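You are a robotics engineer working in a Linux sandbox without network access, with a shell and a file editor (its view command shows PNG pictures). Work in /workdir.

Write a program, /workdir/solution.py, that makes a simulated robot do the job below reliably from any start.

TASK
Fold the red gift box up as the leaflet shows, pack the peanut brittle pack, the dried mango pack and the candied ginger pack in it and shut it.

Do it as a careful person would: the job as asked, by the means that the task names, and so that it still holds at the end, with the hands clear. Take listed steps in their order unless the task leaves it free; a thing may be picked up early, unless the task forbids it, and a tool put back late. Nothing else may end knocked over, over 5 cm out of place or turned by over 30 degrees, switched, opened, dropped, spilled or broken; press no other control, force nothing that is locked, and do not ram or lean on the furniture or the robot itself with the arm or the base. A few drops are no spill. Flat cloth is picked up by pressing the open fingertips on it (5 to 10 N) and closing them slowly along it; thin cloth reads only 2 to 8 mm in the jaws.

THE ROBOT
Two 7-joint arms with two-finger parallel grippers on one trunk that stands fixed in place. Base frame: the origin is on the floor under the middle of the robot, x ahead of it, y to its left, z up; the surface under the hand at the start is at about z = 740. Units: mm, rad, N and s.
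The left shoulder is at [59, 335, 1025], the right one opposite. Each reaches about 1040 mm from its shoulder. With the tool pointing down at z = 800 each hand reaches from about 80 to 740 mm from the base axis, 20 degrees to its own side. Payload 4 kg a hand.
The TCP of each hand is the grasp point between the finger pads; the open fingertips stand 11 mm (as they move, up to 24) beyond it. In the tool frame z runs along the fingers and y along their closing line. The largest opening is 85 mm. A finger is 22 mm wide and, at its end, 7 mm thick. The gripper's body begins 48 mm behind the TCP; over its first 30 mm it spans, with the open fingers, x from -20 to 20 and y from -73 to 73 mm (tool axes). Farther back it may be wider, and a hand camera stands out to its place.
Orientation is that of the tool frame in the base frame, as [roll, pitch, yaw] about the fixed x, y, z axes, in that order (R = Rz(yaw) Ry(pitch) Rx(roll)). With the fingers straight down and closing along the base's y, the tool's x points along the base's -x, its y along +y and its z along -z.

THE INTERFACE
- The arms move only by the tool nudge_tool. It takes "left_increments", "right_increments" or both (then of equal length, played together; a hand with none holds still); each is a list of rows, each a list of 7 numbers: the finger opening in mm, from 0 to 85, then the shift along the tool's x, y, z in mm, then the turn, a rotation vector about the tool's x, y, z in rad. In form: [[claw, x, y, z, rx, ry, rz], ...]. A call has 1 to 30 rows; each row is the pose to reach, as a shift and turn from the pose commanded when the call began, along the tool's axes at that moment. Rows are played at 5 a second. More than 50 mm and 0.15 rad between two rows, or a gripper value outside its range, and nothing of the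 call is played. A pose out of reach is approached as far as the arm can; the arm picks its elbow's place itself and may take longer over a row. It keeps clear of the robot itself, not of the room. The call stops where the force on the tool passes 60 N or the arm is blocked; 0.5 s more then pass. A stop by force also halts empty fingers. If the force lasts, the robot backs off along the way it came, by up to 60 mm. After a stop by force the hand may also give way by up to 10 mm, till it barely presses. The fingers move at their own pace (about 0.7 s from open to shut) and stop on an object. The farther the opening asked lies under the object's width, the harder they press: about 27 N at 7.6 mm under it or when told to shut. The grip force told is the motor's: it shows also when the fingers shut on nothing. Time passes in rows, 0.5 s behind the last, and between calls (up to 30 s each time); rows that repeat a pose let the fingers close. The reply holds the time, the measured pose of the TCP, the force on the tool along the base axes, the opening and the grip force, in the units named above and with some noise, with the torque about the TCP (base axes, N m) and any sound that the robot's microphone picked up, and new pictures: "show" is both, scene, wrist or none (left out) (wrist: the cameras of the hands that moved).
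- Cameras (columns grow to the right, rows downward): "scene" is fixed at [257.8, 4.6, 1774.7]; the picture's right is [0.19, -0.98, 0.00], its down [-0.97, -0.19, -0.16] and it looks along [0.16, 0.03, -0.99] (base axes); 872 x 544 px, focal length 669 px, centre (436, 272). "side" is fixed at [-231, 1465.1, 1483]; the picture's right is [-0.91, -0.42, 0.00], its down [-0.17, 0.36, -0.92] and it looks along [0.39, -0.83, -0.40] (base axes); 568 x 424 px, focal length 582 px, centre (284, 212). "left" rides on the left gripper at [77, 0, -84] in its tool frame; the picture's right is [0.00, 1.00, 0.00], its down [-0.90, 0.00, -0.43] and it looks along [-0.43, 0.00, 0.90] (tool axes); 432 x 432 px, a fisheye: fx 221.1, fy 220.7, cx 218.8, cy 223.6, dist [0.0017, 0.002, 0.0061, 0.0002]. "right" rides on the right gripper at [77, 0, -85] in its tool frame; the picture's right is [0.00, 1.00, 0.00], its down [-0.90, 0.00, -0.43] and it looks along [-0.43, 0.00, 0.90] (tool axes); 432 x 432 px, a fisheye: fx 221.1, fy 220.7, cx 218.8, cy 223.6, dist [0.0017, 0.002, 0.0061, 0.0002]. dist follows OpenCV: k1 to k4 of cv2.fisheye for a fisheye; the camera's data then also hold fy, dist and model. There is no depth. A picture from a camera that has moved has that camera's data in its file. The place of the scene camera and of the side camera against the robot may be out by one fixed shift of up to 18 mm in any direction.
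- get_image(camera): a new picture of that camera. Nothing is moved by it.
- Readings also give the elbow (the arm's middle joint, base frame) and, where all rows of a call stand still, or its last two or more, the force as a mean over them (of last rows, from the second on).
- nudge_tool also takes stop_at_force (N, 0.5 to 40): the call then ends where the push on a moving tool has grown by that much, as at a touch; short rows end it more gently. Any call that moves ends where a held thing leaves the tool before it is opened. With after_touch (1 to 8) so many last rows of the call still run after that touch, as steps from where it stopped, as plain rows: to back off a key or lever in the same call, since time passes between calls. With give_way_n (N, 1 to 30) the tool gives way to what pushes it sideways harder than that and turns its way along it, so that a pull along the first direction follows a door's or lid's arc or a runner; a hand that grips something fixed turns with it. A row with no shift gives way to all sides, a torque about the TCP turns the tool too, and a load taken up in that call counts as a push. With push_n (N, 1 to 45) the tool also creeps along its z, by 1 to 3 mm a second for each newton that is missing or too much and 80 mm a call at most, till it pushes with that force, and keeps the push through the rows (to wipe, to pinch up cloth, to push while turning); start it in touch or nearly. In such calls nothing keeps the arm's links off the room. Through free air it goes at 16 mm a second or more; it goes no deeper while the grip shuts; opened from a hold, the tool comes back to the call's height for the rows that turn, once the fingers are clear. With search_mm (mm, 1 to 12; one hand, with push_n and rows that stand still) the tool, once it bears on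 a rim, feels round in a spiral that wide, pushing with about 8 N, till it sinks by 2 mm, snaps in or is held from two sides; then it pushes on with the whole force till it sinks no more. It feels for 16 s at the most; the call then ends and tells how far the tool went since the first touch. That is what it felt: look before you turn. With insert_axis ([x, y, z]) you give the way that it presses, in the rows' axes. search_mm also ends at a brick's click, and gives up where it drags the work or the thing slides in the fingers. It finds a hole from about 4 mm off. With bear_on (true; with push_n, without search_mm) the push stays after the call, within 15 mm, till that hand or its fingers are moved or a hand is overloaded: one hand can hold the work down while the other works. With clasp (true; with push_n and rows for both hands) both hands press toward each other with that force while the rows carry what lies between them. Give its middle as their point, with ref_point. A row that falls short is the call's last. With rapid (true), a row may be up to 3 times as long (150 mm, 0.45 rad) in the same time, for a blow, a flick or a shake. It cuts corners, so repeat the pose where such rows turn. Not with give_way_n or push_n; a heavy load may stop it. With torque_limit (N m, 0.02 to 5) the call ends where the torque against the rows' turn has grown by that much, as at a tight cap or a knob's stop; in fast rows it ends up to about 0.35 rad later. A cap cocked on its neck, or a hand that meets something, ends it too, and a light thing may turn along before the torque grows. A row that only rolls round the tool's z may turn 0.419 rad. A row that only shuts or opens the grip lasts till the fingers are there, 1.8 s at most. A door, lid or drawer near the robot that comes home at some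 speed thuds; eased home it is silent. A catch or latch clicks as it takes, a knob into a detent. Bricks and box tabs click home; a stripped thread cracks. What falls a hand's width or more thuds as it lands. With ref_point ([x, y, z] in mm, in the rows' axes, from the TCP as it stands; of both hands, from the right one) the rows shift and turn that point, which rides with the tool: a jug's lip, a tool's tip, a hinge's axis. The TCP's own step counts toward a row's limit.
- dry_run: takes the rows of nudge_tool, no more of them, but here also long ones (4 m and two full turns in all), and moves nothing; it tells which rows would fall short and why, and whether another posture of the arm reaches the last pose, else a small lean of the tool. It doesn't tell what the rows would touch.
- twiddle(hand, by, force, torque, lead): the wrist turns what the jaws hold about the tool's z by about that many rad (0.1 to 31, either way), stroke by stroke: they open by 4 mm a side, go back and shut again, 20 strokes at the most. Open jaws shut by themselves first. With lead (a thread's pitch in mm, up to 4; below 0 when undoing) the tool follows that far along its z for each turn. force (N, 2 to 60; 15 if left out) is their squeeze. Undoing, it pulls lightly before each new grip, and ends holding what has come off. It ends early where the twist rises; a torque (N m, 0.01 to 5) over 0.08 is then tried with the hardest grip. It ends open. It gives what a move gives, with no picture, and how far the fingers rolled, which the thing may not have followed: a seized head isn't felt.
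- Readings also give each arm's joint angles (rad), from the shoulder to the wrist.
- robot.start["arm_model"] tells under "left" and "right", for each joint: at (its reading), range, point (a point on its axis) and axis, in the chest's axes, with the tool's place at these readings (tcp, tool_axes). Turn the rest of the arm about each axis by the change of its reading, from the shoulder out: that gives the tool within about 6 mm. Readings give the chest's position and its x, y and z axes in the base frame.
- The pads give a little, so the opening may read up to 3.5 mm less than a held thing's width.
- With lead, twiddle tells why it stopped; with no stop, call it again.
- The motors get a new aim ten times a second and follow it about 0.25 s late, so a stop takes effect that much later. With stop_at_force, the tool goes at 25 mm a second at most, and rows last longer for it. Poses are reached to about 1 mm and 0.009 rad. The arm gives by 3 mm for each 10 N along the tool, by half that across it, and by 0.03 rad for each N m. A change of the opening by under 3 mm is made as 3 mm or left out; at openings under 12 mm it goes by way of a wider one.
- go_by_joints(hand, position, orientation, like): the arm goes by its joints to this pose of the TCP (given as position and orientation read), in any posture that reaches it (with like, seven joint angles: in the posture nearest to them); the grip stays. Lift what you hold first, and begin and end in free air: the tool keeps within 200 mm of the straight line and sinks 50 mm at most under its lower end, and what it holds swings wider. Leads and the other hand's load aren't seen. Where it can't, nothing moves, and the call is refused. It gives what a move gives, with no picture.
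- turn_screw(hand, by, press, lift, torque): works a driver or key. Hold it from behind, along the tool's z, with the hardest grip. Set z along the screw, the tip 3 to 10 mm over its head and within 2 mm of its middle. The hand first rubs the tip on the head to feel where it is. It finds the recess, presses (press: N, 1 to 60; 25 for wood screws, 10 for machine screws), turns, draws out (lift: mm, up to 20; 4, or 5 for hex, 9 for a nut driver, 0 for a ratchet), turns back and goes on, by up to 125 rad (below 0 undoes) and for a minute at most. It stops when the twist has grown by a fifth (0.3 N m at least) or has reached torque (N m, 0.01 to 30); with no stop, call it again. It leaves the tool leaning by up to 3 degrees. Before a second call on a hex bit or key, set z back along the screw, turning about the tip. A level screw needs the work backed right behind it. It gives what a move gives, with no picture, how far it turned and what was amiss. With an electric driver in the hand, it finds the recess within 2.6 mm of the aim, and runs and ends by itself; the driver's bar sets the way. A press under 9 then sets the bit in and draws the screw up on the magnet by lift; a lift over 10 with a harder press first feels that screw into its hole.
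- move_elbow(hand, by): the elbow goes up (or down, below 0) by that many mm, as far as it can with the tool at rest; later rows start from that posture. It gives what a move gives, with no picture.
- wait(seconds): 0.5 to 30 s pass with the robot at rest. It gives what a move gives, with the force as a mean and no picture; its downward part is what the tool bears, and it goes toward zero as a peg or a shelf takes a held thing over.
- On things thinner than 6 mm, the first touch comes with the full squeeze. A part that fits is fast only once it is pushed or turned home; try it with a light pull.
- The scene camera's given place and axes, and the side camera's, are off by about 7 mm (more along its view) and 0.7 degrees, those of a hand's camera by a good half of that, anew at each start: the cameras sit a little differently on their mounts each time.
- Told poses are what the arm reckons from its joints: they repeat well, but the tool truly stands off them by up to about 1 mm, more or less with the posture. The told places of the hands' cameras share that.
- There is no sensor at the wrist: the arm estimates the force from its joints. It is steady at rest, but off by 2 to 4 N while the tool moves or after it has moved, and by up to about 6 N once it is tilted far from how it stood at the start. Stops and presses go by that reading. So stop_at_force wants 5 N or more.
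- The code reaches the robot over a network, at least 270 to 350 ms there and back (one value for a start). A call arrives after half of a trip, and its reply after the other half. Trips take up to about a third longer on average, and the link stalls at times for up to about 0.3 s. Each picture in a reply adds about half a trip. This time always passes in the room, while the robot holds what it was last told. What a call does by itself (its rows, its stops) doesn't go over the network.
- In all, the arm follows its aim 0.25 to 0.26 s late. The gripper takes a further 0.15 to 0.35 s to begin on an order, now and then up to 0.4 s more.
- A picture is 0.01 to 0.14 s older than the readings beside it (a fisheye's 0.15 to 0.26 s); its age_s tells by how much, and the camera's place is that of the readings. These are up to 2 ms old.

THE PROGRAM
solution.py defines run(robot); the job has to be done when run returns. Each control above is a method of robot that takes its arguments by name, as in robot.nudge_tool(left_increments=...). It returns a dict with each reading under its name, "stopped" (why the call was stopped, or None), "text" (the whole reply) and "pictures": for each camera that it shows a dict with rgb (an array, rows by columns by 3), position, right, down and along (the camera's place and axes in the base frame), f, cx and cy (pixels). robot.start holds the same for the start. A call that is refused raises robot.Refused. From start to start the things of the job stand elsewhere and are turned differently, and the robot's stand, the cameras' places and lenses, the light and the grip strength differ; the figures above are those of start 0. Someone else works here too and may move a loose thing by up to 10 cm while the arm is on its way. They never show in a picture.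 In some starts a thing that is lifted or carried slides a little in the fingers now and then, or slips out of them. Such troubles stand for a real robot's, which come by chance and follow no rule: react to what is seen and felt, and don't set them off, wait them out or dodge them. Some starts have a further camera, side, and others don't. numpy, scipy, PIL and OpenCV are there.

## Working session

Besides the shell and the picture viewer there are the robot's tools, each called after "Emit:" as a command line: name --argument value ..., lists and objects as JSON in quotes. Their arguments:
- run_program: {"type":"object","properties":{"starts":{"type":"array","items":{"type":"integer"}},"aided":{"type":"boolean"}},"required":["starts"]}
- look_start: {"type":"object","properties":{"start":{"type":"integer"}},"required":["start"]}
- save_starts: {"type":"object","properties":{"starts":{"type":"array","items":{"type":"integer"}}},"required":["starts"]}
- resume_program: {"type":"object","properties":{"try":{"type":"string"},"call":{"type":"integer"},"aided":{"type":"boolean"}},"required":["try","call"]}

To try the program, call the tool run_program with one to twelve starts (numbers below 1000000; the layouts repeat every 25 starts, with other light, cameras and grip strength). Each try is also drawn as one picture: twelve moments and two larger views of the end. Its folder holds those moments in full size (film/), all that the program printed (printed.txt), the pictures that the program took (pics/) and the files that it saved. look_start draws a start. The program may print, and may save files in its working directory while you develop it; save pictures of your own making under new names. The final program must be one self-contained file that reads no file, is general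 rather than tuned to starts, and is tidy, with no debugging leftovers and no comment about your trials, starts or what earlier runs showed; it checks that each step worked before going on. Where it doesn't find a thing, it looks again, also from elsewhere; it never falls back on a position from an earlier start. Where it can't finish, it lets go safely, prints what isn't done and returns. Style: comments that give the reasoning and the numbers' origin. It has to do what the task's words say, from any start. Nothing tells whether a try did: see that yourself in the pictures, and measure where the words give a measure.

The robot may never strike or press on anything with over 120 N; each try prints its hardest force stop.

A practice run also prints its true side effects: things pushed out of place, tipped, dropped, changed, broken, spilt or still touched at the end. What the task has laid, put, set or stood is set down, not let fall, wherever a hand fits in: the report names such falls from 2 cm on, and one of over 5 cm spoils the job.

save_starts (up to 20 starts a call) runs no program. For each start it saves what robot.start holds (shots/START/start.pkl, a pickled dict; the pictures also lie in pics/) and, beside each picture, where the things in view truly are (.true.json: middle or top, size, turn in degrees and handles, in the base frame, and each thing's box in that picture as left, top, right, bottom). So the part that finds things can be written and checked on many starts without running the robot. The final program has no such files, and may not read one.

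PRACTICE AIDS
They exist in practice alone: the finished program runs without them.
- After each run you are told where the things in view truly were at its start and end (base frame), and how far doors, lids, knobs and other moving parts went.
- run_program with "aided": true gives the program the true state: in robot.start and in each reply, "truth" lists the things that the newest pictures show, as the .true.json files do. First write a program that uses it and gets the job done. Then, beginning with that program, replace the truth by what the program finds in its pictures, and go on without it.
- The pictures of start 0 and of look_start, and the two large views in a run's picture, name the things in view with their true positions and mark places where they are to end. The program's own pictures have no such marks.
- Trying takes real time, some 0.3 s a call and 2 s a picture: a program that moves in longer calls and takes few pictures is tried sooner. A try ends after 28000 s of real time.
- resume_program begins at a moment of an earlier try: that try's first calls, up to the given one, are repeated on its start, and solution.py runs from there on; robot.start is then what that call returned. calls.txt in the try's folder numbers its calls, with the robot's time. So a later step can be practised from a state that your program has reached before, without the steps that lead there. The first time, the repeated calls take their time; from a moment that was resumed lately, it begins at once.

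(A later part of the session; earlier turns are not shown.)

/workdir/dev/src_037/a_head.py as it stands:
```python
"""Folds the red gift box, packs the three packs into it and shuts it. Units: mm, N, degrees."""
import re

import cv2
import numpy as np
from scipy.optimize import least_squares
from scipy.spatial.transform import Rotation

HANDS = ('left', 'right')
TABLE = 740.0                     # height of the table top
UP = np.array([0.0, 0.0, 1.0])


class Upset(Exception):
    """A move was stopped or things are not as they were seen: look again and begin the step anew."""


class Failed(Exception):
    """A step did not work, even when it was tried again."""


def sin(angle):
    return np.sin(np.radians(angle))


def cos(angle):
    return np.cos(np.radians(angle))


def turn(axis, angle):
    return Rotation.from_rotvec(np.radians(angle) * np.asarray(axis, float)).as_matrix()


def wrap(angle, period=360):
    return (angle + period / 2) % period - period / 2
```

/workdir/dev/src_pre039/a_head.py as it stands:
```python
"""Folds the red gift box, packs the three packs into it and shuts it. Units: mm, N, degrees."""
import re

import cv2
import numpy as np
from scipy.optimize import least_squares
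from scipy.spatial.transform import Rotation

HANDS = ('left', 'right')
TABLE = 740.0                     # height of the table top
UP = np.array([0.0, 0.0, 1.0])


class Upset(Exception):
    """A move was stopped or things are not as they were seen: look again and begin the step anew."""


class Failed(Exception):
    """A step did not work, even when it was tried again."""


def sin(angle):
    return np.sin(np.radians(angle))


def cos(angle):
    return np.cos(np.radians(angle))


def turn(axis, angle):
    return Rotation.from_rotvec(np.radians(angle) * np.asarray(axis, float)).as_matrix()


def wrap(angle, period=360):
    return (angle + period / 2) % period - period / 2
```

```bash
cd /workdir; cat src/a_head.py src/b_card.py src/c_vision.py
```

```text
"""Folds the red gift box, packs the three packs into it and shuts it. Units: mm, N, degrees."""
import re
from contextlib import suppress

import cv2
import numpy as np
from scipy.optimize import least_squares
from scipy.spatial.transform import Rotation

HANDS = ('left', 'right')
TABLE = 740.0                     # height of the table top
UP = np.array([0.0, 0.0, 1.0])


class Upset(Exception):
    """A move was stopped or things are not as they were seen: look again and begin the step anew."""


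class Failed(Exception):
    """A step did not work, even when it was tried again."""


def sin(angle):
    return np.sin(np.radians(angle))


def cos(angle):
    return np.cos(np.radians(angle))


def turn(axis, angle):
    return Rotation.from_rotvec(np.radians(angle) * np.asarray(axis, float)).as_matrix()


def wrap(angle, period=360):
    return (angle + period / 2) % period - period / 2


# ---------------------------------------------------------------------------- the card
# Box frame: origin on the table under the middle of the base, x away from the robot, y toward
# the front wall (the lid lies at -y). The sizes are measured on the flat blank; it is 3 thick
# and bends about its mid-plane.
SKIN = 1.5


def both_halves(half):
    """Outline of a panel that is symmetric in x, from its corners at x > 0."""
    return half + [(-x, y) for x, y in half[::-1]]


# name: parent, a point of its crease, the direction in which it lies from there, convex outline
PANELS = {
    'base': (None, None, None, both_halves([(91.5, -74.1), (91.5, 74.1)])),
    'front wall': ('base', (0, 74.1), (0, 1), both_halves([(92.5, 74.1), (92.5, 122.2)])),
    'wall top': ('front wall', (0, 122.2), (0, 1), both_halves([(88.5, 122.2), (88.5, 129.2)])),
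    'inner wall': ('wall top', (0, 129.2), (0, 1), both_halves([(88.5, 129.2), (85.5, 175.5)])),
    'back wall': ('base', (0, -74.1), (0, -1), both_halves([(92.5, -122.2), (92.5, -74.1)])),
    'lid': ('back wall', (0, -122.2), (0, -1), both_halves([(87.5, -260.1), (87.5, -122.2)])),
    'flap': ('lid', (0, -260.1), (0, -1), both_halves([(70, -299), (82, -260.1)])),
}
ENDS = {1: 'far', -1: 'near'}
for _sx, _end in ENDS.items():
    for _name, _parent, _hinge, _out, _outline in (
            ('side', 'base', (91.5, 0), (1, 0), [(91.5, -70.8), (139.7, -70.8), (139.7, 70.8), (91.5, 70.8)]),
            ('front ear', _end + ' side', (0, 70.8), (0, 1),
             [(94.5, 70.8), (137.5, 70.8), (137.5, 111), (127, 131), (94.5, 131)]),
            ('back ear', _end + ' side', (0, -70.8), (0, -1),
             [(94.5, -126), (127, -126), (137.5, -106), (137.5, -70.8), (94.5, -70.8)]),
            ('wing', 'lid', (87, 0), (1, 0),
             [(87, -252), (127, -238), (127, -172), (120, -155), (110, -140), (100, -131), (87, -128)])):
        PANELS[_end + ' ' + _name] = (_parent, (_sx * _hinge[0], _hinge[1]), (_sx * _out[0], _out[1]),
                                      [(_sx * x, y) for x, y in _outline])
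CREASES = [name for name in PANELS if name != 'base']
# Extra corners along the last edge give every outline seven, so that all fit into one array.
OUTLINES = {name: np.r_[p[3][:-1], np.linspace(p[3][-1], p[3][0], 8 - len(p[3]), endpoint=False)]
            for name, p in PANELS.items()}


def folded(angles):
    """Corners of both faces of every panel in the box frame, with the creases at these angles."""
    place, faces = {None: (np.eye(3), np.zeros(3))}, []
    for name, (parent, hinge, out, _) in PANELS.items():
        rotation, shift = place[parent]
        if parent:
            x, y = out
            c, s = cos(angles[name]) - 1, sin(angles[name])
            bend = np.array([[1 + c * x * x, 0, -s * x], [0, 1 + c * y * y, -s * y], [s * x, s * y, 1 + c]])
            pivot = np.array([*hinge, SKIN])
            rotation, shift = rotation @ bend, shift + rotation @ (pivot - bend @ pivot)
        place[name] = rotation, shift
        flat = OUTLINES[name] @ rotation[:, :2].T + shift
        faces += [flat, flat + 2 * SKIN * rotation[:, 2]]
    return np.array(faces)


# ---------------------------------------------------------------------------- seeing
class View:
    """A hand camera's picture, sorted into red card and green table."""

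    def __init__(self, picture, mount):
        self.picture, self.mount = picture, mount      # mount: the camera's error, shared by its views
        self.rgb = picture['rgb'].astype(np.float32)
        # The cameras darken the darks; with 60 added, colour ratios are about the same in light and shade.
        r, g, b = np.moveaxis(cv2.GaussianBlur(self.rgb, (0, 0), 0.7) + 60, 2, 0)
        warm, blue = np.log(r / g), np.log(b / g)
        # The card has warm 0.45 to 0.85 and blue -0.2 to 0; the limits on blue shut out pink and orange things.
        self.red = (warm > 0.35) & (blue > -0.27) & (blue < 0.03)
        self.green = (warm < -0.06) & (blue < -0.03)
        if self.green.any():      # under a colour cast grey things pass too, but most of it is table
            self.green &= np.hypot(warm - np.median(warm[self.green]), blue - np.median(blue[self.green])) < 0.08
        # The card's cut edges are brown.
        self.card = (cv2.dilate(self.red.astype(np.uint8), np.ones((13, 13))) > 0) & (warm > 0.05) & (blue < 0.03)
        # Whatever else is bright, and white to orange, may be a pack.
        self.wrapper = cv2.medianBlur(((warm > -0.04) & (r > 160) & ~self.red).astype(np.uint8), 5)
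        self.edge = self.rays(self.edge_pixels(r - g))
        self.inside, self.outside = (self.rays(self.samples(mask)) for mask in (self.red, self.green))

    def edge_pixels(self, signal):
        """Where card meets table: halfway between the two colours as they are close by."""
        middle, both = 0, True
        for mask in (self.card, self.green):
            core = cv2.erode(mask.astype(np.float32), np.ones((3, 3)))
            weight = cv2.blur(core, (9, 9))
            middle = middle + cv2.blur(signal * core, (9, 9)) / np.maximum(weight, 1e-3) / 2
            both = both & (weight > 0.1)
        level = np.where(both, signal - middle, np.nan)
        found = []
        for step, a, b in (((1, 0), level[:, :-1], level[:, 1:]), ((0, 1), level[:-1], level[1:])):
            v, u = np.nonzero(a * b < 0)
            found.append(np.c_[u, v] + np.outer(a[v, u] / (a[v, u] - b[v, u]), step))
        found = np.concatenate(found)
        return found[::len(found) // 400 + 1]

    @staticmethod
    def samples(mask, step=12):
        v, u = np.nonzero(cv2.erode(mask.astype(np.uint8), np.ones((7, 7)))[::step, ::step])
        return np.c_[u, v] * float(step)

    def distort(self, angle):
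        return angle * np.polyval([*self.picture['dist'][::-1], 1], angle ** 2)

    def rays(self, pixels):
        p = self.picture
        xy = (pixels - [p['cx'], p['cy']]) / [p['f'], p['fy']]
        radius, table = np.linalg.norm(xy, axis=1) + 1e-9, np.linspace(0, 1.6, 400)
        angle = np.interp(radius, self.distort(table), table)
        return np.c_[xy * (np.sin(angle) / radius)[:, None], np.cos(angle)]

    def to_camera(self, points):
        p = self.picture
        told = (points - p['position']) @ np.array([p['right'], p['down'], p['along']]).T
        return (told - self.mount[:3]) @ turn(self.mount[3:], 1)

    def pixels(self, points):
        p, c = self.picture, self.to_camera(points)
        radius = np.hypot(c[..., 0], c[..., 1]) + 1e-9
        scale = self.distort(np.arctan2(radius, c[..., 2])) / radius
        return c[..., :2] * scale[..., None] * [p['f'], p['fy']] + [p['cx'], p['cy']]

    def sample(self, image, points):
        """What image (as large as the picture) holds at a grid of points in the room."""
        return cv2.remap(image.astype(np.float32), self.pixels(points).astype(np.float32), None, cv2.INTER_LINEAR)

    def off_outline(self, faces, rays):
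        """How many pixels each ray passes outside (+) or inside (-) the outline of these faces."""
        corners = self.to_camera(faces)
        normals = np.cross(corners, np.roll(corners, -1, axis=1))
        normals /= np.linalg.norm(normals, axis=2, keepdims=True) + 1e-9
        normals *= -np.sign((normals[:, :1] * corners.mean(1, keepdims=True)).sum(2, keepdims=True))
        return (normals @ rays.T).max(1).min(0) * self.picture['f']

    def misfit(self, faces):
        """Edges must lie on the outline, red inside it and green outside."""
        off = self.off_outline(faces, np.concatenate([self.edge, self.inside, self.outside]))
        edge, red, green = np.split(off, np.cumsum([len(self.edge), len(self.inside)]))
        return np.r_[edge, np.maximum(red, 0), np.minimum(green, 0)]


class Box:
    """Where the box stands and how far each crease is bent."""

    def __init__(self, x, y, yaw, mirror=1, angles=None):
        # The blank is symmetric, so one with its lid to the left is taken as the mirror image.
        self.pose, self.mirror = np.array([x, y, yaw], float), mirror
        self.angles = dict(angles or dict.fromkeys(CREASES, 0.0))

    def copy(self):
        return Box(*self.pose, self.mirror, self.angles)

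    @property
    def axes(self):
        return turn(UP, self.pose[2]) * [1, self.mirror, 1]

    def to_room(self, points):
        return np.asarray(points, float) @ self.axes.T + [*self.pose[:2], TABLE]

    def from_room(self, points):
        return (np.asarray(points, float) - [*self.pose[:2], TABLE]) @ self.axes

    def misfit(self, views):
        faces = self.to_room(folded(self.angles))
        return np.concatenate([view.misfit(faces) for view in views])

    def cost(self, views):
        """Mean misfit, of which a wholly wrong sample gives 1."""
        return np.minimum(self.misfit(views) ** 2 / 9, 1).mean()

    def fitted(self, views, creases=(), mounts=(), scales=(8, 2, 0.7)):
        """A copy moved to match the views. The named creases and the given camera mounts are fitted too."""
        box = self.copy()
        first = np.concatenate([self.pose, [self.angles[c] for c in creases], np.zeros(6 * len(mounts))])
        # How far each value may be off beforehand; it only matters for what the views leave open.
        spread = np.concatenate([[5, 5, 3], [8] * len(creases), [1.5, 1.5, 1.5, 0.15, 0.15, 0.15] * len(mounts)])

        def residuals(change, scale):
            values = first + change * spread
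            box.pose = values[:3]
            box.angles.update(zip(creases, values[3:]))
            for mount, error in zip(mounts, values[3 + len(creases):].reshape(-1, 6)):
                mount[:] = error
            off = box.misfit(views)
            # Cauchy weights: stray red (the leaflet's drawings) and stray edges count for little.
            return np.r_[np.sign(off) * scale * np.sqrt(np.log1p((off / scale) ** 2)), change - 1]

        first, change = first - spread, np.ones(len(first))      # counting from 1 gives the solver a scale
        for scale in scales:
            change = least_squares(residuals, change, args=(scale,), method='lm', ftol=1e-3, diff_step=1e-3).x
        residuals(change, 1)
        return box


def on_plane(view, rays, height):
    """Where rays meet a level plane; those that point upward are left out."""
    origin = view.to_camera(np.zeros(3))
    axes = view.to_camera(np.eye(3)) - origin
    eye, directions = -axes @ origin, rays @ axes.T
    directions = directions[directions[:, 2] < -0.2]
    return eye + directions * ((height - eye[2]) / directions[:, 2:])


def search_box(views, guesses):
    """The best fit to be had from these guesses, each laid over the red that the views show."""
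    seen = np.concatenate([on_plane(view, view.edge, TABLE) for view in views])
    if len(seen) < 50:
        return None
    tries = []
    for guess in guesses:
        box = guess.copy()
        box.pose[:2] += seen[:, :2].mean(0) - box.to_room(folded(box.angles)).mean((0, 1))[:2]
        tries.append(box.fitted(views, scales=(20, 5)))
    return min(tries, key=lambda box: box.cost(views)).fitted(views)
```

```bash
cd /workdir; cat src/d_packs.py src/e_arms.py
```

```text
def grid(xs, ys, z):
    return np.stack([*np.meshgrid(xs, ys, indexing='ij'), np.full((len(xs), len(ys)), z)], -1)


class TableMap:
    """How far each spot of the table is from its edges and from the things that stand on it."""
    CELL, XS, YS = 3, np.arange(100, 900, 3), np.arange(-700, 900, 3)

    def __init__(self, views, blank):
        cells = grid(self.XS, self.YS, TABLE)
        green = np.any([view.sample(view.green, cells) > 0.5 for view in views], axis=0).astype(np.uint8)
        under = np.zeros_like(green)
        for face in blank.to_room(folded(blank.angles)):
            cv2.fillConvexPoly(under, self.index(face)[:, ::-1].copy(), 1)
        under = cv2.dilate(under, np.ones((5, 5)))
        _, parts = cv2.connectedComponents(cv2.morphologyEx(green | under, cv2.MORPH_OPEN, np.ones((5, 5))))
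        free = parts == parts[tuple(self.index(blank.pose))]
        # The blank may overhang the near edge, so that edge is continued straight from where it shows.
        first = free.argmax(0)
        shows = free.any(0) & (under[first, np.arange(len(first))] == 0)
        line = least_squares(lambda p: np.polyval(p, self.YS[shows]) - self.XS[first[shows]],
                             [0, np.median(self.XS[first[shows]])], loss='cauchy', f_scale=3).x
        self.yaw = -np.degrees(np.arctan(line[0]))
        free &= cells[..., 0] > np.polyval(line, cells[..., 1]) - self.CELL / 2
        free = cv2.morphologyEx(free.astype(np.uint8), cv2.MORPH_CLOSE, np.ones((3, 3)))
        self.left_end = np.median([self.YS[np.nonzero(row)[0][-1]] for row in free if row.any()])
        inward, outward = (cv2.distanceTransform(m, cv2.DIST_L2, 5) for m in (free, 1 - free))
        self.room = (inward - outward) * self.CELL

    def index(self, points):
        cell = np.round((points[..., :2] - [self.XS[0], self.YS[0]]) / self.CELL).astype(np.int32)
        return np.clip(cell, 0, [len(self.XS) - 1, len(self.YS) - 1]).astype(np.int32)

    def clearance(self, points):
        cell = self.index(points)
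        return self.room[cell[..., 0], cell[..., 1]]


def within(values, half):
    """1 inside +-half and 0 outside, with an edge about as soft as the pictures' edges."""
    return np.clip((half - np.abs(values)) / 2.5 + 0.5, 0, 1)


class Pack:
    """A pack, known by its white label. top: the middle of its top face; axes: length, width, up."""
    LENGTH, WIDTH, HEIGHT = 105, 42, 20
    FACE = grid(np.arange(-58, 58.1, 2), np.arange(-26, 26.1, 1), 0)

    def __init__(self, top, yaw, tilt=(0, 0)):
        self.top, self.yaw, self.tilt = np.array(top, float), yaw, np.array(tilt, float)
        self.score = self.paleness = 0

    @property
    def axes(self):
        return turn(UP, self.yaw) @ turn([*self.tilt, 0], 1)

    @classmethod
    def outline(cls, points, eye):
        """Which points of the top's plane show the pack, its sides included, to an eye in the pack's frame."""
        hits = [points + (points - eye) * depth / eye[2] for depth in np.linspace(0, cls.HEIGHT, 5)]
        return np.max([within(hit[..., 0], cls.LENGTH / 2) * within(hit[..., 1], cls.WIDTH / 2) for hit in hits], axis=0)

    @classmethod
    def parts(cls, points, eye=np.array([0, 0, 1e6])):
        """The wrapper, the label (55 long) and its two red stripes."""
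        label = within(points[..., 0], 27.5) * within(points[..., 1], cls.WIDTH / 2)
        return cls.outline(points, eye), label, label * within(np.abs(points[..., 1]) - 17.3, 1.6)

    def image(self, view):
        return view.rgb

    def explain(self, view):
        """The colours of the ground and of each part that match the view best, and what they leave over."""
        axes = self.axes
        seen = view.sample(self.image(view), self.FACE @ axes.T + self.top).reshape(self.FACE[..., 0].size, -1)
        parts = [part.ravel() for part in self.parts(self.FACE, (view.picture['position'] - self.top) @ axes)]
        parts = np.array([np.ones(len(seen)), *parts]).T
        steps = np.linalg.lstsq(parts, seen, rcond=None)[0]
        grain = 6 * np.sqrt(seen.size)                # so that a plain area counts as unexplained
        left_over = np.r_[(seen - parts @ steps).ravel(), grain]
        return steps.cumsum(0), left_over / np.hypot(np.linalg.norm(seen - seen.mean(0)), grain)

    def misfit(self, views):
        return np.concatenate([self.explain(view)[1] for view in views])

    def looks_right(self, views):
        ground, wrapper, label, stripes = np.log(np.maximum(self.explain(views[-1])[0], 0) + 8)
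        self.paleness = wrapper[1] - label[1]
        white = np.ptp(label) < 0.45 and label[0] > label[1] - 0.11 and label[2] > ground[2] + 0.15
        yellow = wrapper[0] - wrapper[2] > label[0] - label[2] and wrapper[0] > label[0] - 0.6
        return white and yellow and stripes[0] - stripes[1] > label[0] - label[1] + 0.04 and stripes[0] > label[0] - 0.6

    def fitted(self, views):
        """A copy that matches the views best. Its score is the correlation, or 0 if the colours are wrong."""
        def moved(change):
            change = change - 10                      # counting from 10 gives the solver a scale
            return type(self)(self.top + change[:3], self.yaw + change[3], self.tilt + change[4:])

        def residuals(change):
            # Most packs lie flat, so a tilt has to be borne out by the pictures.
            return np.r_[moved(change).misfit(views), 0.015 * moved(change).tilt]

        pack = moved(least_squares(residuals, np.full(6, 10.0), diff_step=0.04, ftol=1e-3, max_nfev=25).x)
        if pack.looks_right(views):
            pack.score = np.sqrt(max(1 - (pack.misfit(views) ** 2).sum() / len(views), 0))
        return pack

    def refitted(self, views):
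        """A stripe can be matched to the wrong edge, which spoils the height. So the fit is begun anew along
        the last view's line of sight: on the table, on the board (8 thick) and on another pack."""
        sight = self.top - views[-1].picture['position']
        guesses = [type(self)(self.top + sight * (TABLE + self.HEIGHT + rise - self.top[2]) / sight[2], self.yaw)
                   for rise in (2, 8, 25)]
        return max((guess.fitted(views) for guess in [self, *guesses]), key=lambda pack: pack.score)


class UpsideDown(Pack):
    """A pack that has slipped and fallen so that it shows no label. It is known by its outline."""
    FACE = grid(np.arange(-64, 64.1, 2), np.arange(-40, 40.1, 2), 0)

    @classmethod
    def parts(cls, points, eye):
        return [cls.outline(points, eye)]

    def image(self, view):
        return cv2.blur(view.wrapper * np.float32(255), (3, 3))

    def looks_right(self, views):
        return all(self.explain(view)[0][1] > 180 for view in views)


class OnEdge(UpsideDown):
    """A pack that has fallen on one of its long sides. So it still fits under the lid."""
    WIDTH, HEIGHT = 20, 42


def find_packs(views):
    """All packs that the last view shows; the other views serve to tell how high they lie."""
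    view, cell = views[-1], 2.0
    below = on_plane(view, np.array([[0, -0.2, 0.98]]), TABLE)[0]
    span = min(1.3 * (view.picture['position'][2] - TABLE), 360)
    cells = grid(*(np.arange(c - span, c + span, cell) for c in below[:2]), TABLE + 26)
    plan = view.sample(view.rgb[..., 2], cells)       # the labels stand out most in blue
    patch = grid(*[np.arange(-56, 57, cell)] * 2, 0)
    yaws, scores = np.arange(-90, 90, 7.5), []
    for yaw in yaws:
        points = patch @ turn(UP, yaw)
        mask = ((np.abs(points[..., 0]) < 50) & (np.abs(points[..., 1]) < 28)).astype(np.float32)
        wanted = np.tensordot([0.45, 0.55, -0.45], Pack.parts(points), 1).astype(np.float32)
        wanted = mask * (wanted - wanted[mask > 0].mean())
        mean, square, product = (cv2.filter2D(image, -1, kernel / mask.sum()) for image, kernel in
                                 ((plan, mask), (plan ** 2, mask), (plan, wanted / wanted[mask > 0].std())))
        scores.append(product / np.sqrt(np.maximum(square - mean ** 2, 0) + 100))     # 100: ignore plain areas
    best, which, packs = np.max(scores, axis=0), np.argmax(scores, axis=0), []
    for _ in range(8):
        at = np.unravel_index(best.argmax(), best.shape)
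        if best[at] < 0.45:
            break
        best[np.linalg.norm(cells - cells[at], axis=2) < 30] = 0
        # Along the line of sight the pack may lie on the table, on the board or on another pack.
        sight, yaw = cells[at] - view.picture['position'], yaws[which[at]]
        guesses = [Pack(cells[at] + sight * rise / sight[2] + turn(UP, yaw) @ [shift, 0, 0], yaw)
                   for rise in range(-6, 37, 6) for shift in (-20, 0, 20)]
        pack = min(guesses, key=lambda guess: (guess.misfit(views) ** 2).sum()).fitted(views)
        if pack.score > 0.45:
            pack = pack.refitted(views)
        if pack.score > 0.6 and 10 < pack.top[2] - TABLE < 90:
            packs.append(pack)
    kept = []
    for pack in sorted(packs, key=lambda pack: -pack.score):
        if not any((np.abs((pack.top - other.top) @ other.axes) < [70, 32, 16]).all() for other in kept):
            kept.append(pack)                         # two packs cannot take up the same room
    return kept


def find_tumbled(views, allowed, known):
    """A pack without a label, in a list of one or none. allowed(points): where it may be; known: the other packs."""
    below = on_plane(views[-1], np.array([[0, -0.2, 0.98]]), TABLE)[0]
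    cells = grid(*(np.arange(c - 250, c + 250, 2.0) for c in below[:2]), TABLE + 15)
    plan = np.min([view.sample(view.wrapper, cells) for view in views], axis=0) * allowed(cells)
    for pack in known:
        plan *= (np.abs((cells - pack.top) @ pack.axes)[..., :2] > [Pack.LENGTH / 2 + 6, Pack.WIDTH / 2 + 6]).any(-1)
    # Opening by 14 mm takes away the card's cut edges.
    count, parts, stats, _ = cv2.connectedComponentsWithStats(
        cv2.morphologyEx((plan > 0.5).astype(np.uint8), cv2.MORPH_OPEN, np.ones((7, 7))))
    fits = []
    for part in range(1, count):
        points = cells[parts == part][:, :2]
        if 250 < len(points) < 2000:                  # at 4 mm2 a cell, its faces cover 525 and 1100
            length = np.linalg.svd(points - points.mean(0), full_matrices=False)[2][0]
            fits += [kind([*points.mean(0), TABLE + kind.HEIGHT + 2], np.degrees(np.arctan2(*length[::-1]))).fitted(views)
                     for kind in (OnEdge, UpsideDown)]
    fits = [fit for fit in fits if fit.score > 0.6 and -8 < fit.top[2] - fit.HEIGHT - TABLE < 32]
    return sorted(fits, key=lambda fit: -fit.score)[:1]


def find_board(*views):
    """The middle of the packs as they lie together on their board, or None. Look-alikes stand alone."""
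    packs = find_packs(views)
    groups = [[other for other in packs if np.linalg.norm(other.top - pack.top) < 175
               and abs(wrap(other.yaw - pack.yaw, 180)) < 25] for pack in packs]
    group = max(groups, key=lambda group: sum(pack.score for pack in group), default=[])
    return np.mean([pack.top for pack in group], axis=0) if len(group) > 1 else None


# ---------------------------------------------------------------------------- moving
# A pose is [x, y, z, heading, lean x, lean y, opening]: the fingers point down with the camera
# toward the heading, then the back of the hand is leant over by the lean.
TIP = 6.5                         # half the thickness of the shut fingers at their ends
STIFFNESS = 1.6                   # N/mm with which the arm holds the fingertips sideways
SHOULDERS = {'left': np.array([59, 335, 1025]), 'right': np.array([59, -335, 1025])}


def attitude(heading, lean):
    c, s = cos(heading), sin(heading)
    return turn([-lean[1], lean[0], 0], 1) @ np.array([[c, s, 0], [s, -c, 0], [0, 0, -1]])


def tip_pose(tip, heading=0, lean=(0, 0), opening=0, aside=0):
    """The pose that has the fingertips' middle, or a point aside of it on the closing line, at tip."""
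    beyond = np.interp(opening, [0, 20, 45, 65, 85], [24, 23.5, 21, 17, 11])
    return np.r_[tip - attitude(heading, lean) @ [0, aside, beyond], heading, lean, opening]


def raised(pose, by):
    return pose + [0, 0, by, 0, 0, 0, 0]


def spare_reach(hand, wrists):
    """How far the wrist's centre is inside the shell, 243 to 730 from the shoulder, that it can reach."""
    distance = np.linalg.norm(wrists - SHOULDERS[hand], axis=-1)
    return np.minimum(distance - 243, 730 - distance)


class Arms:
    """Plays ways of poses on both arms and keeps what the robot last reported."""

    def __init__(self, robot):
        self.robot, self.reply, self.clicks = robot, robot.start, 0
        self.mounts = {hand: np.zeros(6) for hand in HANDS}
        self.aim = {hand: np.zeros(7) for hand in HANDS}
        self.aim = {hand: self.measured(hand) for hand in HANDS}

    def measured(self, hand):
        axes = Rotation.from_euler('xyz', self.reply[hand + '_orientation']).as_matrix()
        back, heading = -axes[:, 2], self.aim[hand][3]
        lean = back[:2] / (np.hypot(*back[:2]) + 1e-9) * np.degrees(np.arccos(min(back[2], 1)))
        camera = turn([-lean[1], lean[0], 0], -1) @ axes[:, 0]
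        heading += wrap(np.degrees(np.arctan2(camera[1], camera[0])) - heading)
        return np.r_[self.reply[hand + '_position'], heading, lean, np.clip(self.reply[hand + '_opening'], 0, 85)]

    def force(self, hand):
        return np.array(self.reply[hand + '_contact_force'], float)

    def view(self, hand):
        return View(self.robot.get_image(camera=hand)['pictures'][hand], self.mounts[hand])

    def wait(self, seconds):
        self.reply = self.robot.wait(seconds=seconds)

    def unwind(self, hand, position):
        """Goes to heading 0 by the joints, elbow up: from there the wrist can roll 140 either way."""
        pose = np.r_[position, 0, 0, 0, self.aim[hand][6]]
        self.reply = self.robot.go_by_joints(
            hand=hand, position=pose[:3].tolist(), like=[0, 0.4, 0, 1.5, 0, 1.3, 0],
            orientation=Rotation.from_matrix(attitude(0, (0, 0))).as_euler('xyz').tolist())
        self.aim[hand] = pose

    def path(self, hand, way, step):
        """The way cut into rows of at most step mm and 8 degrees."""
        path = [self.aim[hand]]
        for goal in way:
            change = goal - path[-1]
            count = max(np.linalg.norm(change[:3]) / step, (abs(change[3]) + np.hypot(*change[4:6])) / 8, 1)
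            path += [np.r_[pose[:6], goal[6]] for pose in np.linspace(path[-1], goal, int(count + 1.999))[1:]]
        return path[1:]

    def rows(self, hand, path):
        aim = self.aim[hand]
        back = attitude(aim[3], aim[4:6]).T
        return [np.r_[pose[6], back @ (pose[:3] - aim[:3]),
                      Rotation.from_matrix(back @ attitude(pose[3], pose[4:6])).as_rotvec()].tolist() for pose in path]

    def go(self, ways, step=45, carrying=False, **options):
        """Moves the hands along their ways together. A stop raises Upset."""
        while any(ways.values()):
            paths = {hand: self.path(hand, way, step) for hand, way in ways.items() if way}
            # At 8 degrees a row, 20 rows stay under the half turn that a rotation vector can tell.
            turning = any(abs(pose[3] - self.aim[hand][3]) > 160 for hand in paths for pose in paths[hand][:30])
            count = min(max(map(len, paths.values())), 20 if turning else 30)
            played = {hand: (path + path[-1:] * count)[:count] for hand, path in paths.items()}
            self.reply = self.robot.nudge_tool(
                **{hand + '_increments': self.rows(hand, path) for hand, path in played.items()}, **options)
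            self.clicks += self.reply['text'].count('click')
            stopped, ways = self.reply['stopped'], {hand: path[count:] for hand, path in paths.items()}
            for hand in HANDS:
                path = paths.get(hand, [self.aim[hand]])
                self.aim[hand] = path[:count][-1].copy()
                # A stop makes the measured pose the commanded one, for a hand that stood still too.
                if stopped or hand + ' hand out of reach' in self.reply['text']:
                    self.aim[hand][:6] = self.measured(hand)[:6]
                # Card that slides off a pad is reported like a lost load; then the way just goes on.
                slid = re.search(r'row (\d+).*held thing left', stopped or '')
                if slid and not carrying:
                    ways[hand] = path[int(slid.group(1)):] or path[-1:]
            if stopped and (carrying or not slid):
                raise Upset(stopped)

    def move(self, hand, way, **options):
        self.go({hand: way}, **options)

    def settle(self):
        """In free air a hand must be where it is aimed; if it is not, the aim has been lost track of."""
        for hand in HANDS:
            if np.abs(self.measured(hand) - self.aim[hand])[:6].max() > 2.5:
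                self.aim[hand][:6] = self.measured(hand)[:6]

    def lift_off(self, height, hands=HANDS):
        """Takes the load off the hands where they stand, then raises them straight up."""
        ways = {}
        for hand in hands:
            pose = np.r_[self.measured(hand)[:6], self.aim[hand][6]]
            if pose[2] < height:
                ways[hand] = [raised(pose, 6), raised(pose, height - pose[2])]
                if hand == 'left' and pose[5] > 0:    # leant toward the room's wall, it rights itself on the way
                    ways[hand][-1][5] /= 2
        self.go(ways)
```

```bash
cd /workdir; cat src/f_job.py
```

```text
# ---------------------------------------------------------------------------- the job
def along(angle):
    return np.array([cos(angle), sin(angle)])


def on_inner_wall(wall, curl, radius, off=0):
    """(y, z) at radius from the inner wall's crease and off its mid-plane, outward.
    wall: the front wall's angle; curl: that of its two top creases together."""
    return ([74.1, SKIN] + 48.1 * along(wall) + 7 * along(wall + curl / 2)
            + radius * along(wall + curl) + off * along(wall + curl - 90))


def on_lid(wall, lid, radius, off=0):
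    """(y, z) at radius from the lid's crease and off its mid-plane, outward. wall: the back wall's angle."""
    return [-74.1, SKIN] + (48.1 * along(wall) + radius * along(wall + lid) + off * along(wall + lid - 90)) * [-1, 1]


class Workplace:
    """Knows where the box is, and has the moves that several steps share."""
    # Spots in the box frame that must be free table: on the near side and at both ends a finger
    # slides in under the card's edge, on the far side the knuckles must stay off the leaflet.
    FREE = np.array([(-162, -25, 0), (-149, -192, 0), (0, 205, 0), (0, 270, 0), (90, 185, 0), (-90, 185, 0), (0, -335, 0),
                     (75, -310, 0), (-75, -310, 0), (190, 25, 0), (174, -192, 0), (172, 85, 0), (172, -85, 0)])
    UNDER = grid(np.arange(-100, 101, 50), np.arange(-290, 171, 46), 0).reshape(-1, 3)
    # The wrists' outermost places in the box frame, of the front hand and of the back hand.
    WRISTS = (np.array([(103, 147, 335), (-103, 147, 335), (35, 435, 260), (50, -34, 300), (-50, -34, 300)]),
              np.array([(-103, -147, 335), (-108, -90, 330), (155, -192, 330), (-155, -192, 330), (0, -335, 330),
                        (0, -150, 520), (0, -460, 290)]))

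    def __init__(self, robot):
        self.arms = Arms(robot)
        self.box = self.table = self.board = self.front = self.back = None

    def at(self, tip, heading=0, lean=(0, 0), opening=0, toward=(0, 0), thick=0):
        """A pose from box-frame terms. With toward, it is the pad of the jaw on that side, or the point
        thick behind it, that comes to tip."""
        flat = self.box.axes[:2, :2]
        heading, lean = self.box.pose[2] + self.box.mirror * heading, flat @ lean
        side = np.sign(attitude(heading, lean)[:2, 1] @ flat @ toward)
        return tip_pose(self.box.to_room(tip), heading, lean, opening, side * (opening / 2 + thick))

    def lag(self, hand):
        """How far the hand is held back from its aim, in the box frame."""
        return (self.arms.measured(hand) - self.arms.aim[hand])[:3] @ self.box.axes

    def survey(self):
        """Finds the blank, the table's free room and the packs, and calibrates the hand cameras on the blank."""
        arms = self.arms
        arms.lift_off(1070)                           # over the leaflet's top
        for hand, y in zip(HANDS, (300, -180)):
            arms.unwind(hand, (440, y, 1060))
        for x, y in ((440, 60), (440, 60), (360, 160), (520, -60)):
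            arms.go({hand: [np.array([x, y + dy, 1060, 0, 0, 0, 85.0])] for hand, dy in zip(HANDS, (240, -240))})
            views = [arms.view(hand) for hand in HANDS]
            box = search_box(views, [Box(0, 0, yaw, mirror) for mirror in (1, -1) for yaw in (-60, -20, 20, 60)])
            if box is None or box.cost(views) > 0.45:
                continue
            # Seen from three headings, a camera's own error cannot pass for a shift of the blank.
            middle = box.to_room((0, -60, 0))
            for z, heading in ((930, 90), (860, 0), (900, -90)):
                arms.go({hand: [np.array([middle[0] - 20, middle[1] + dy, z, heading, 0, 0, 85])]
                         for hand, dy in zip(HANDS, (190, -190))})
                views += [arms.view(hand) for hand in HANDS]
            box = box.fitted(views, mounts=list(arms.mounts.values()))
            if max(box.cost([view]) for view in views) < 0.2:     # else it was moved between the views
                box.pose[2] = wrap(box.pose[2])
                if abs(box.pose[2]) > 90:
                    box = Box(*box.pose[:2], wrap(box.pose[2], 180), -box.mirror)
                self.box, self.table = box, TableMap(views, box)
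                self.front, self.back = HANDS[::box.mirror]
                self.board = find_board(views[3], views[1])
                return
            for mount in arms.mounts.values():
                mount[:] = 0
        raise Failed('the flat box was not found')

    def look(self, *outcomes, views=None):
        """Fits the box to new pictures from both hands and returns how far it has moved.
        outcomes: crease angles that the last action may have left, the likeliest first."""
        views = views or [self.arms.view(hand) for hand in HANDS]
        guesses = [Box(*self.box.pose, self.box.mirror, {**self.box.angles, **outcome}) for outcome in (*outcomes, {})]
        creases = [name for name in CREASES if any(name in outcome for outcome in outcomes)]
        fits = [guess.fitted(views, creases) for guess in guesses]
        if min(fit.cost(views) for fit in fits) > 0.25:
            for guess in guesses:                     # it is not where it was
                turned = [Box(*guess.pose + [0, 0, by], guess.mirror, guess.angles) for by in (0, -30, 30)]
                found = search_box(views, turned)
                fits += [found.fitted(views, creases)] if found else []
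        # A fold that is hidden in the outline fits either way; then the likelier outcome stands.
        # Only an ear can bend backward without going through the table.
        costs = [fit.cost(views) + 0.002 * k + 0.1 * any(fit.angles[name] < -20 for name in creases if 'ear' != name[-3:])
                 for k, fit in enumerate(fits)]
        if min(costs) > 0.4:
            raise Upset('the box is not to be made out')
        before, self.box = self.box, fits[np.argmin(costs)]
        return np.abs(self.box.to_room(self.FREE) - before.to_room(self.FREE)).max()

    def check_unmoved(self):
        """A last look before the hands come down; small shifts are simply followed."""
        if self.look() > 15:
            raise Upset('the box was moved')

    def stand_back(self, height=190, spread=140, lean=0):
        """Both hands go up and to where their cameras see all of the box."""
        self.arms.lift_off(TABLE + height - 40)
        self.arms.go({self.front: [self.at((-60, spread, height), 0, (0, lean))] * 2,
                      self.back: [self.at((-60, -spread - 30, height), 0, (0, -lean))] * 2})
        self.arms.settle()

    def review(self, *outcomes, height=190):
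        """Stands back and looks; if the box is not made out, once more from higher up."""
        self.stand_back(height)
        try:
            self.look(*outcomes)
        except Upset:
            self.stand_back(300, 170)
            self.look(*outcomes)

    def slack(self, places, yaw):
        """By how many mm the box, set at each of these places, would have the room that the work needs."""
        axes, middles = Box(0, 0, yaw, self.box.mirror).axes, np.c_[places, [TABLE] * len(places)][:, None]
        room = [self.table.clearance(middles + np.r_[self.FREE, self.UNDER] @ axes.T),
                spare_reach(self.front, middles + self.WRISTS[0] @ axes.T),
                spare_reach(self.back, middles + self.WRISTS[1] @ axes.T),
                spare_reach('right', middles + [(60, -110, 315)]),          # setting the packs down
                spare_reach('left', middles + axes @ (0, -325, 440)),       # folding the flap again
                # The table's left end stands close to the room's wall, and the wrist is some 110 thick.
                self.table.left_end - 40 - (middles + np.concatenate(self.WRISTS) @ axes.T)[..., 1]]
        room += [np.max(self.reach_for_side(sx, middles, axes), axis=0) for sx in ENDS]
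        return np.concatenate(room, axis=1).min(1)

    def reach_for_side(self, sx, middles, axes):
        """Either hand can fold a side: the spare reach of the front hand and of the back hand."""
        return [spare_reach(hand, middles + axes @ (sx * 176, y, 330)) for hand, y in ((self.front, 25), (self.back, -25))]

    def make_room(self, tolerance=10):
        """Slides the card to the nearest place where it can be worked on, if it is not in one."""
        shifts = grid(np.arange(-200, 201, 4), np.arange(-250, 251, 10), 0).reshape(-1, 3)[:, :2]
        for _ in range(3):
            options = []
            for yaw in self.table.yaw + np.arange(-15, 16, 3):
                slack = self.slack(self.box.pose[:2] + shifts, yaw)
                merit = np.minimum(slack, 14) - 0.02 * (np.hypot(*shifts.T) + 4 * abs(yaw - self.box.pose[2]))
                options.append((merit.max(), slack[merit.argmax()], *shifts[merit.argmax()], yaw - self.box.pose[2]))
            _, best, *change = max(options)
            if self.slack(self.box.pose[None, :2], self.box.pose[2])[0] >= min(best, 6) - tolerance:
                return
            self.slide(np.array(change))

    def slide(self, change):
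        """Drags the card with two fingers that press about 15 N each: on the lid, and on the base or, once
        that may hold packs, on top of the front wall."""
        spots = {self.front: (70.6, 48) if self.box.angles['front wall'] > 80 else (20, 0), self.back: (-205, 0)}

        def fingers(*heights):
            return {hand: [self.at((0, y, rise + z)) for z in heights] for hand, (y, rise) in spots.items()}

        self.stand_back()
        self.arms.go(fingers(110, 70))
        self.check_unmoved()
        self.arms.go(fingers(10, -5, -5))
        # The arms give by some 5 mm before the card follows.
        start, change = self.box.pose, change * (1 + 5 / max(np.hypot(*change[:2]), 10))
        ways = {hand: [] for hand in HANDS}
        for part in np.linspace(0.1, 1, 10):
            self.box.pose = start + change * part
            for hand, way in fingers(-5).items():
                ways[hand] += way
        self.arms.go(ways, step=25)
        self.box.angles.update({'back wall': 0, 'lid': 0})
        self.review()

    def press(self, hand, pose, force, push=(0, 0)):
        """Presses down with about this force. pose(depth) is aimed that far under the surface; with its posture
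        the arm is 1 to 4.5 N/mm stiff, so the depth is felt for. From about 30 on, the arm counts as blocked.
        push: the force that the work will put on the card."""
        arms, depth = self.arms, 8
        arms.move(hand, [pose(-7)])
        free = arms.force(hand)
        for _ in range(3):
            arms.move(hand, [pose(depth)] * 2, step=10)
            felt = arms.force(hand) - free
            if felt[2] > force - 4 or depth >= 28:
                break
            depth = min(depth + (force - felt[2]) / max(felt[2] / max(self.lag(hand)[2], 1), 1.2), 28)
        dbg('press depth %.0f' % depth, felt, self.lag(hand))  # DEV
        # Pressing down bends the arm sideways too. Take that force off and lean against half the push.
        shift = (felt[:2] - self.box.axes[:2, :2] @ push / 2) / STIFFNESS
        try:
            arms.move(hand, [arms.aim[hand] + np.r_[shift, 0, 0, 0, 0, 0]] * 2)
        except Upset:                                 # at full stretch it is blocked sooner
            arms.move(hand, [pose(depth * 0.75)] * 2, step=10)

    def hold(self, hand, spot, other_way, push=(0, 0), height=3, force=35):
        """Pins the card down at spot while the other hand goes its way to the work."""
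        other, side = HANDS[hand == 'left'], 1 if hand == self.front else -1

        def above(z, back=0):                         # leant by 28 degrees, out of the other hand's way
            return self.at((spot[0], spot[1] + side * back, z + 3), 0, (0, side * 28))

        self.arms.go({hand: [above(120, 20), above(height + 70)], other: other_way})
        self.check_unmoved()
        self.press(hand, lambda depth: above(height - depth, max(depth / 4, 0)), force, push)
        if spot[1] < PANELS['lid'][1][1]:             # under the finger the lid lies flat
            self.box.angles.update({'back wall': 0, 'lid': 0})
        self.look()

    def step(self, name, act, done, *outcomes, height=190):
        """Acts and looks until done holds, five times at most. Both are told the number of attempts so far."""
        for attempt in range(6):
            try:
                if attempt:
                    self.review(*outcomes, height=height)
                if done(attempt):
                    return
                if attempt < 5:
                    act(attempt)
            except Upset as upset:
                print(f'{name}: {upset}')
        raise Failed(name)
```

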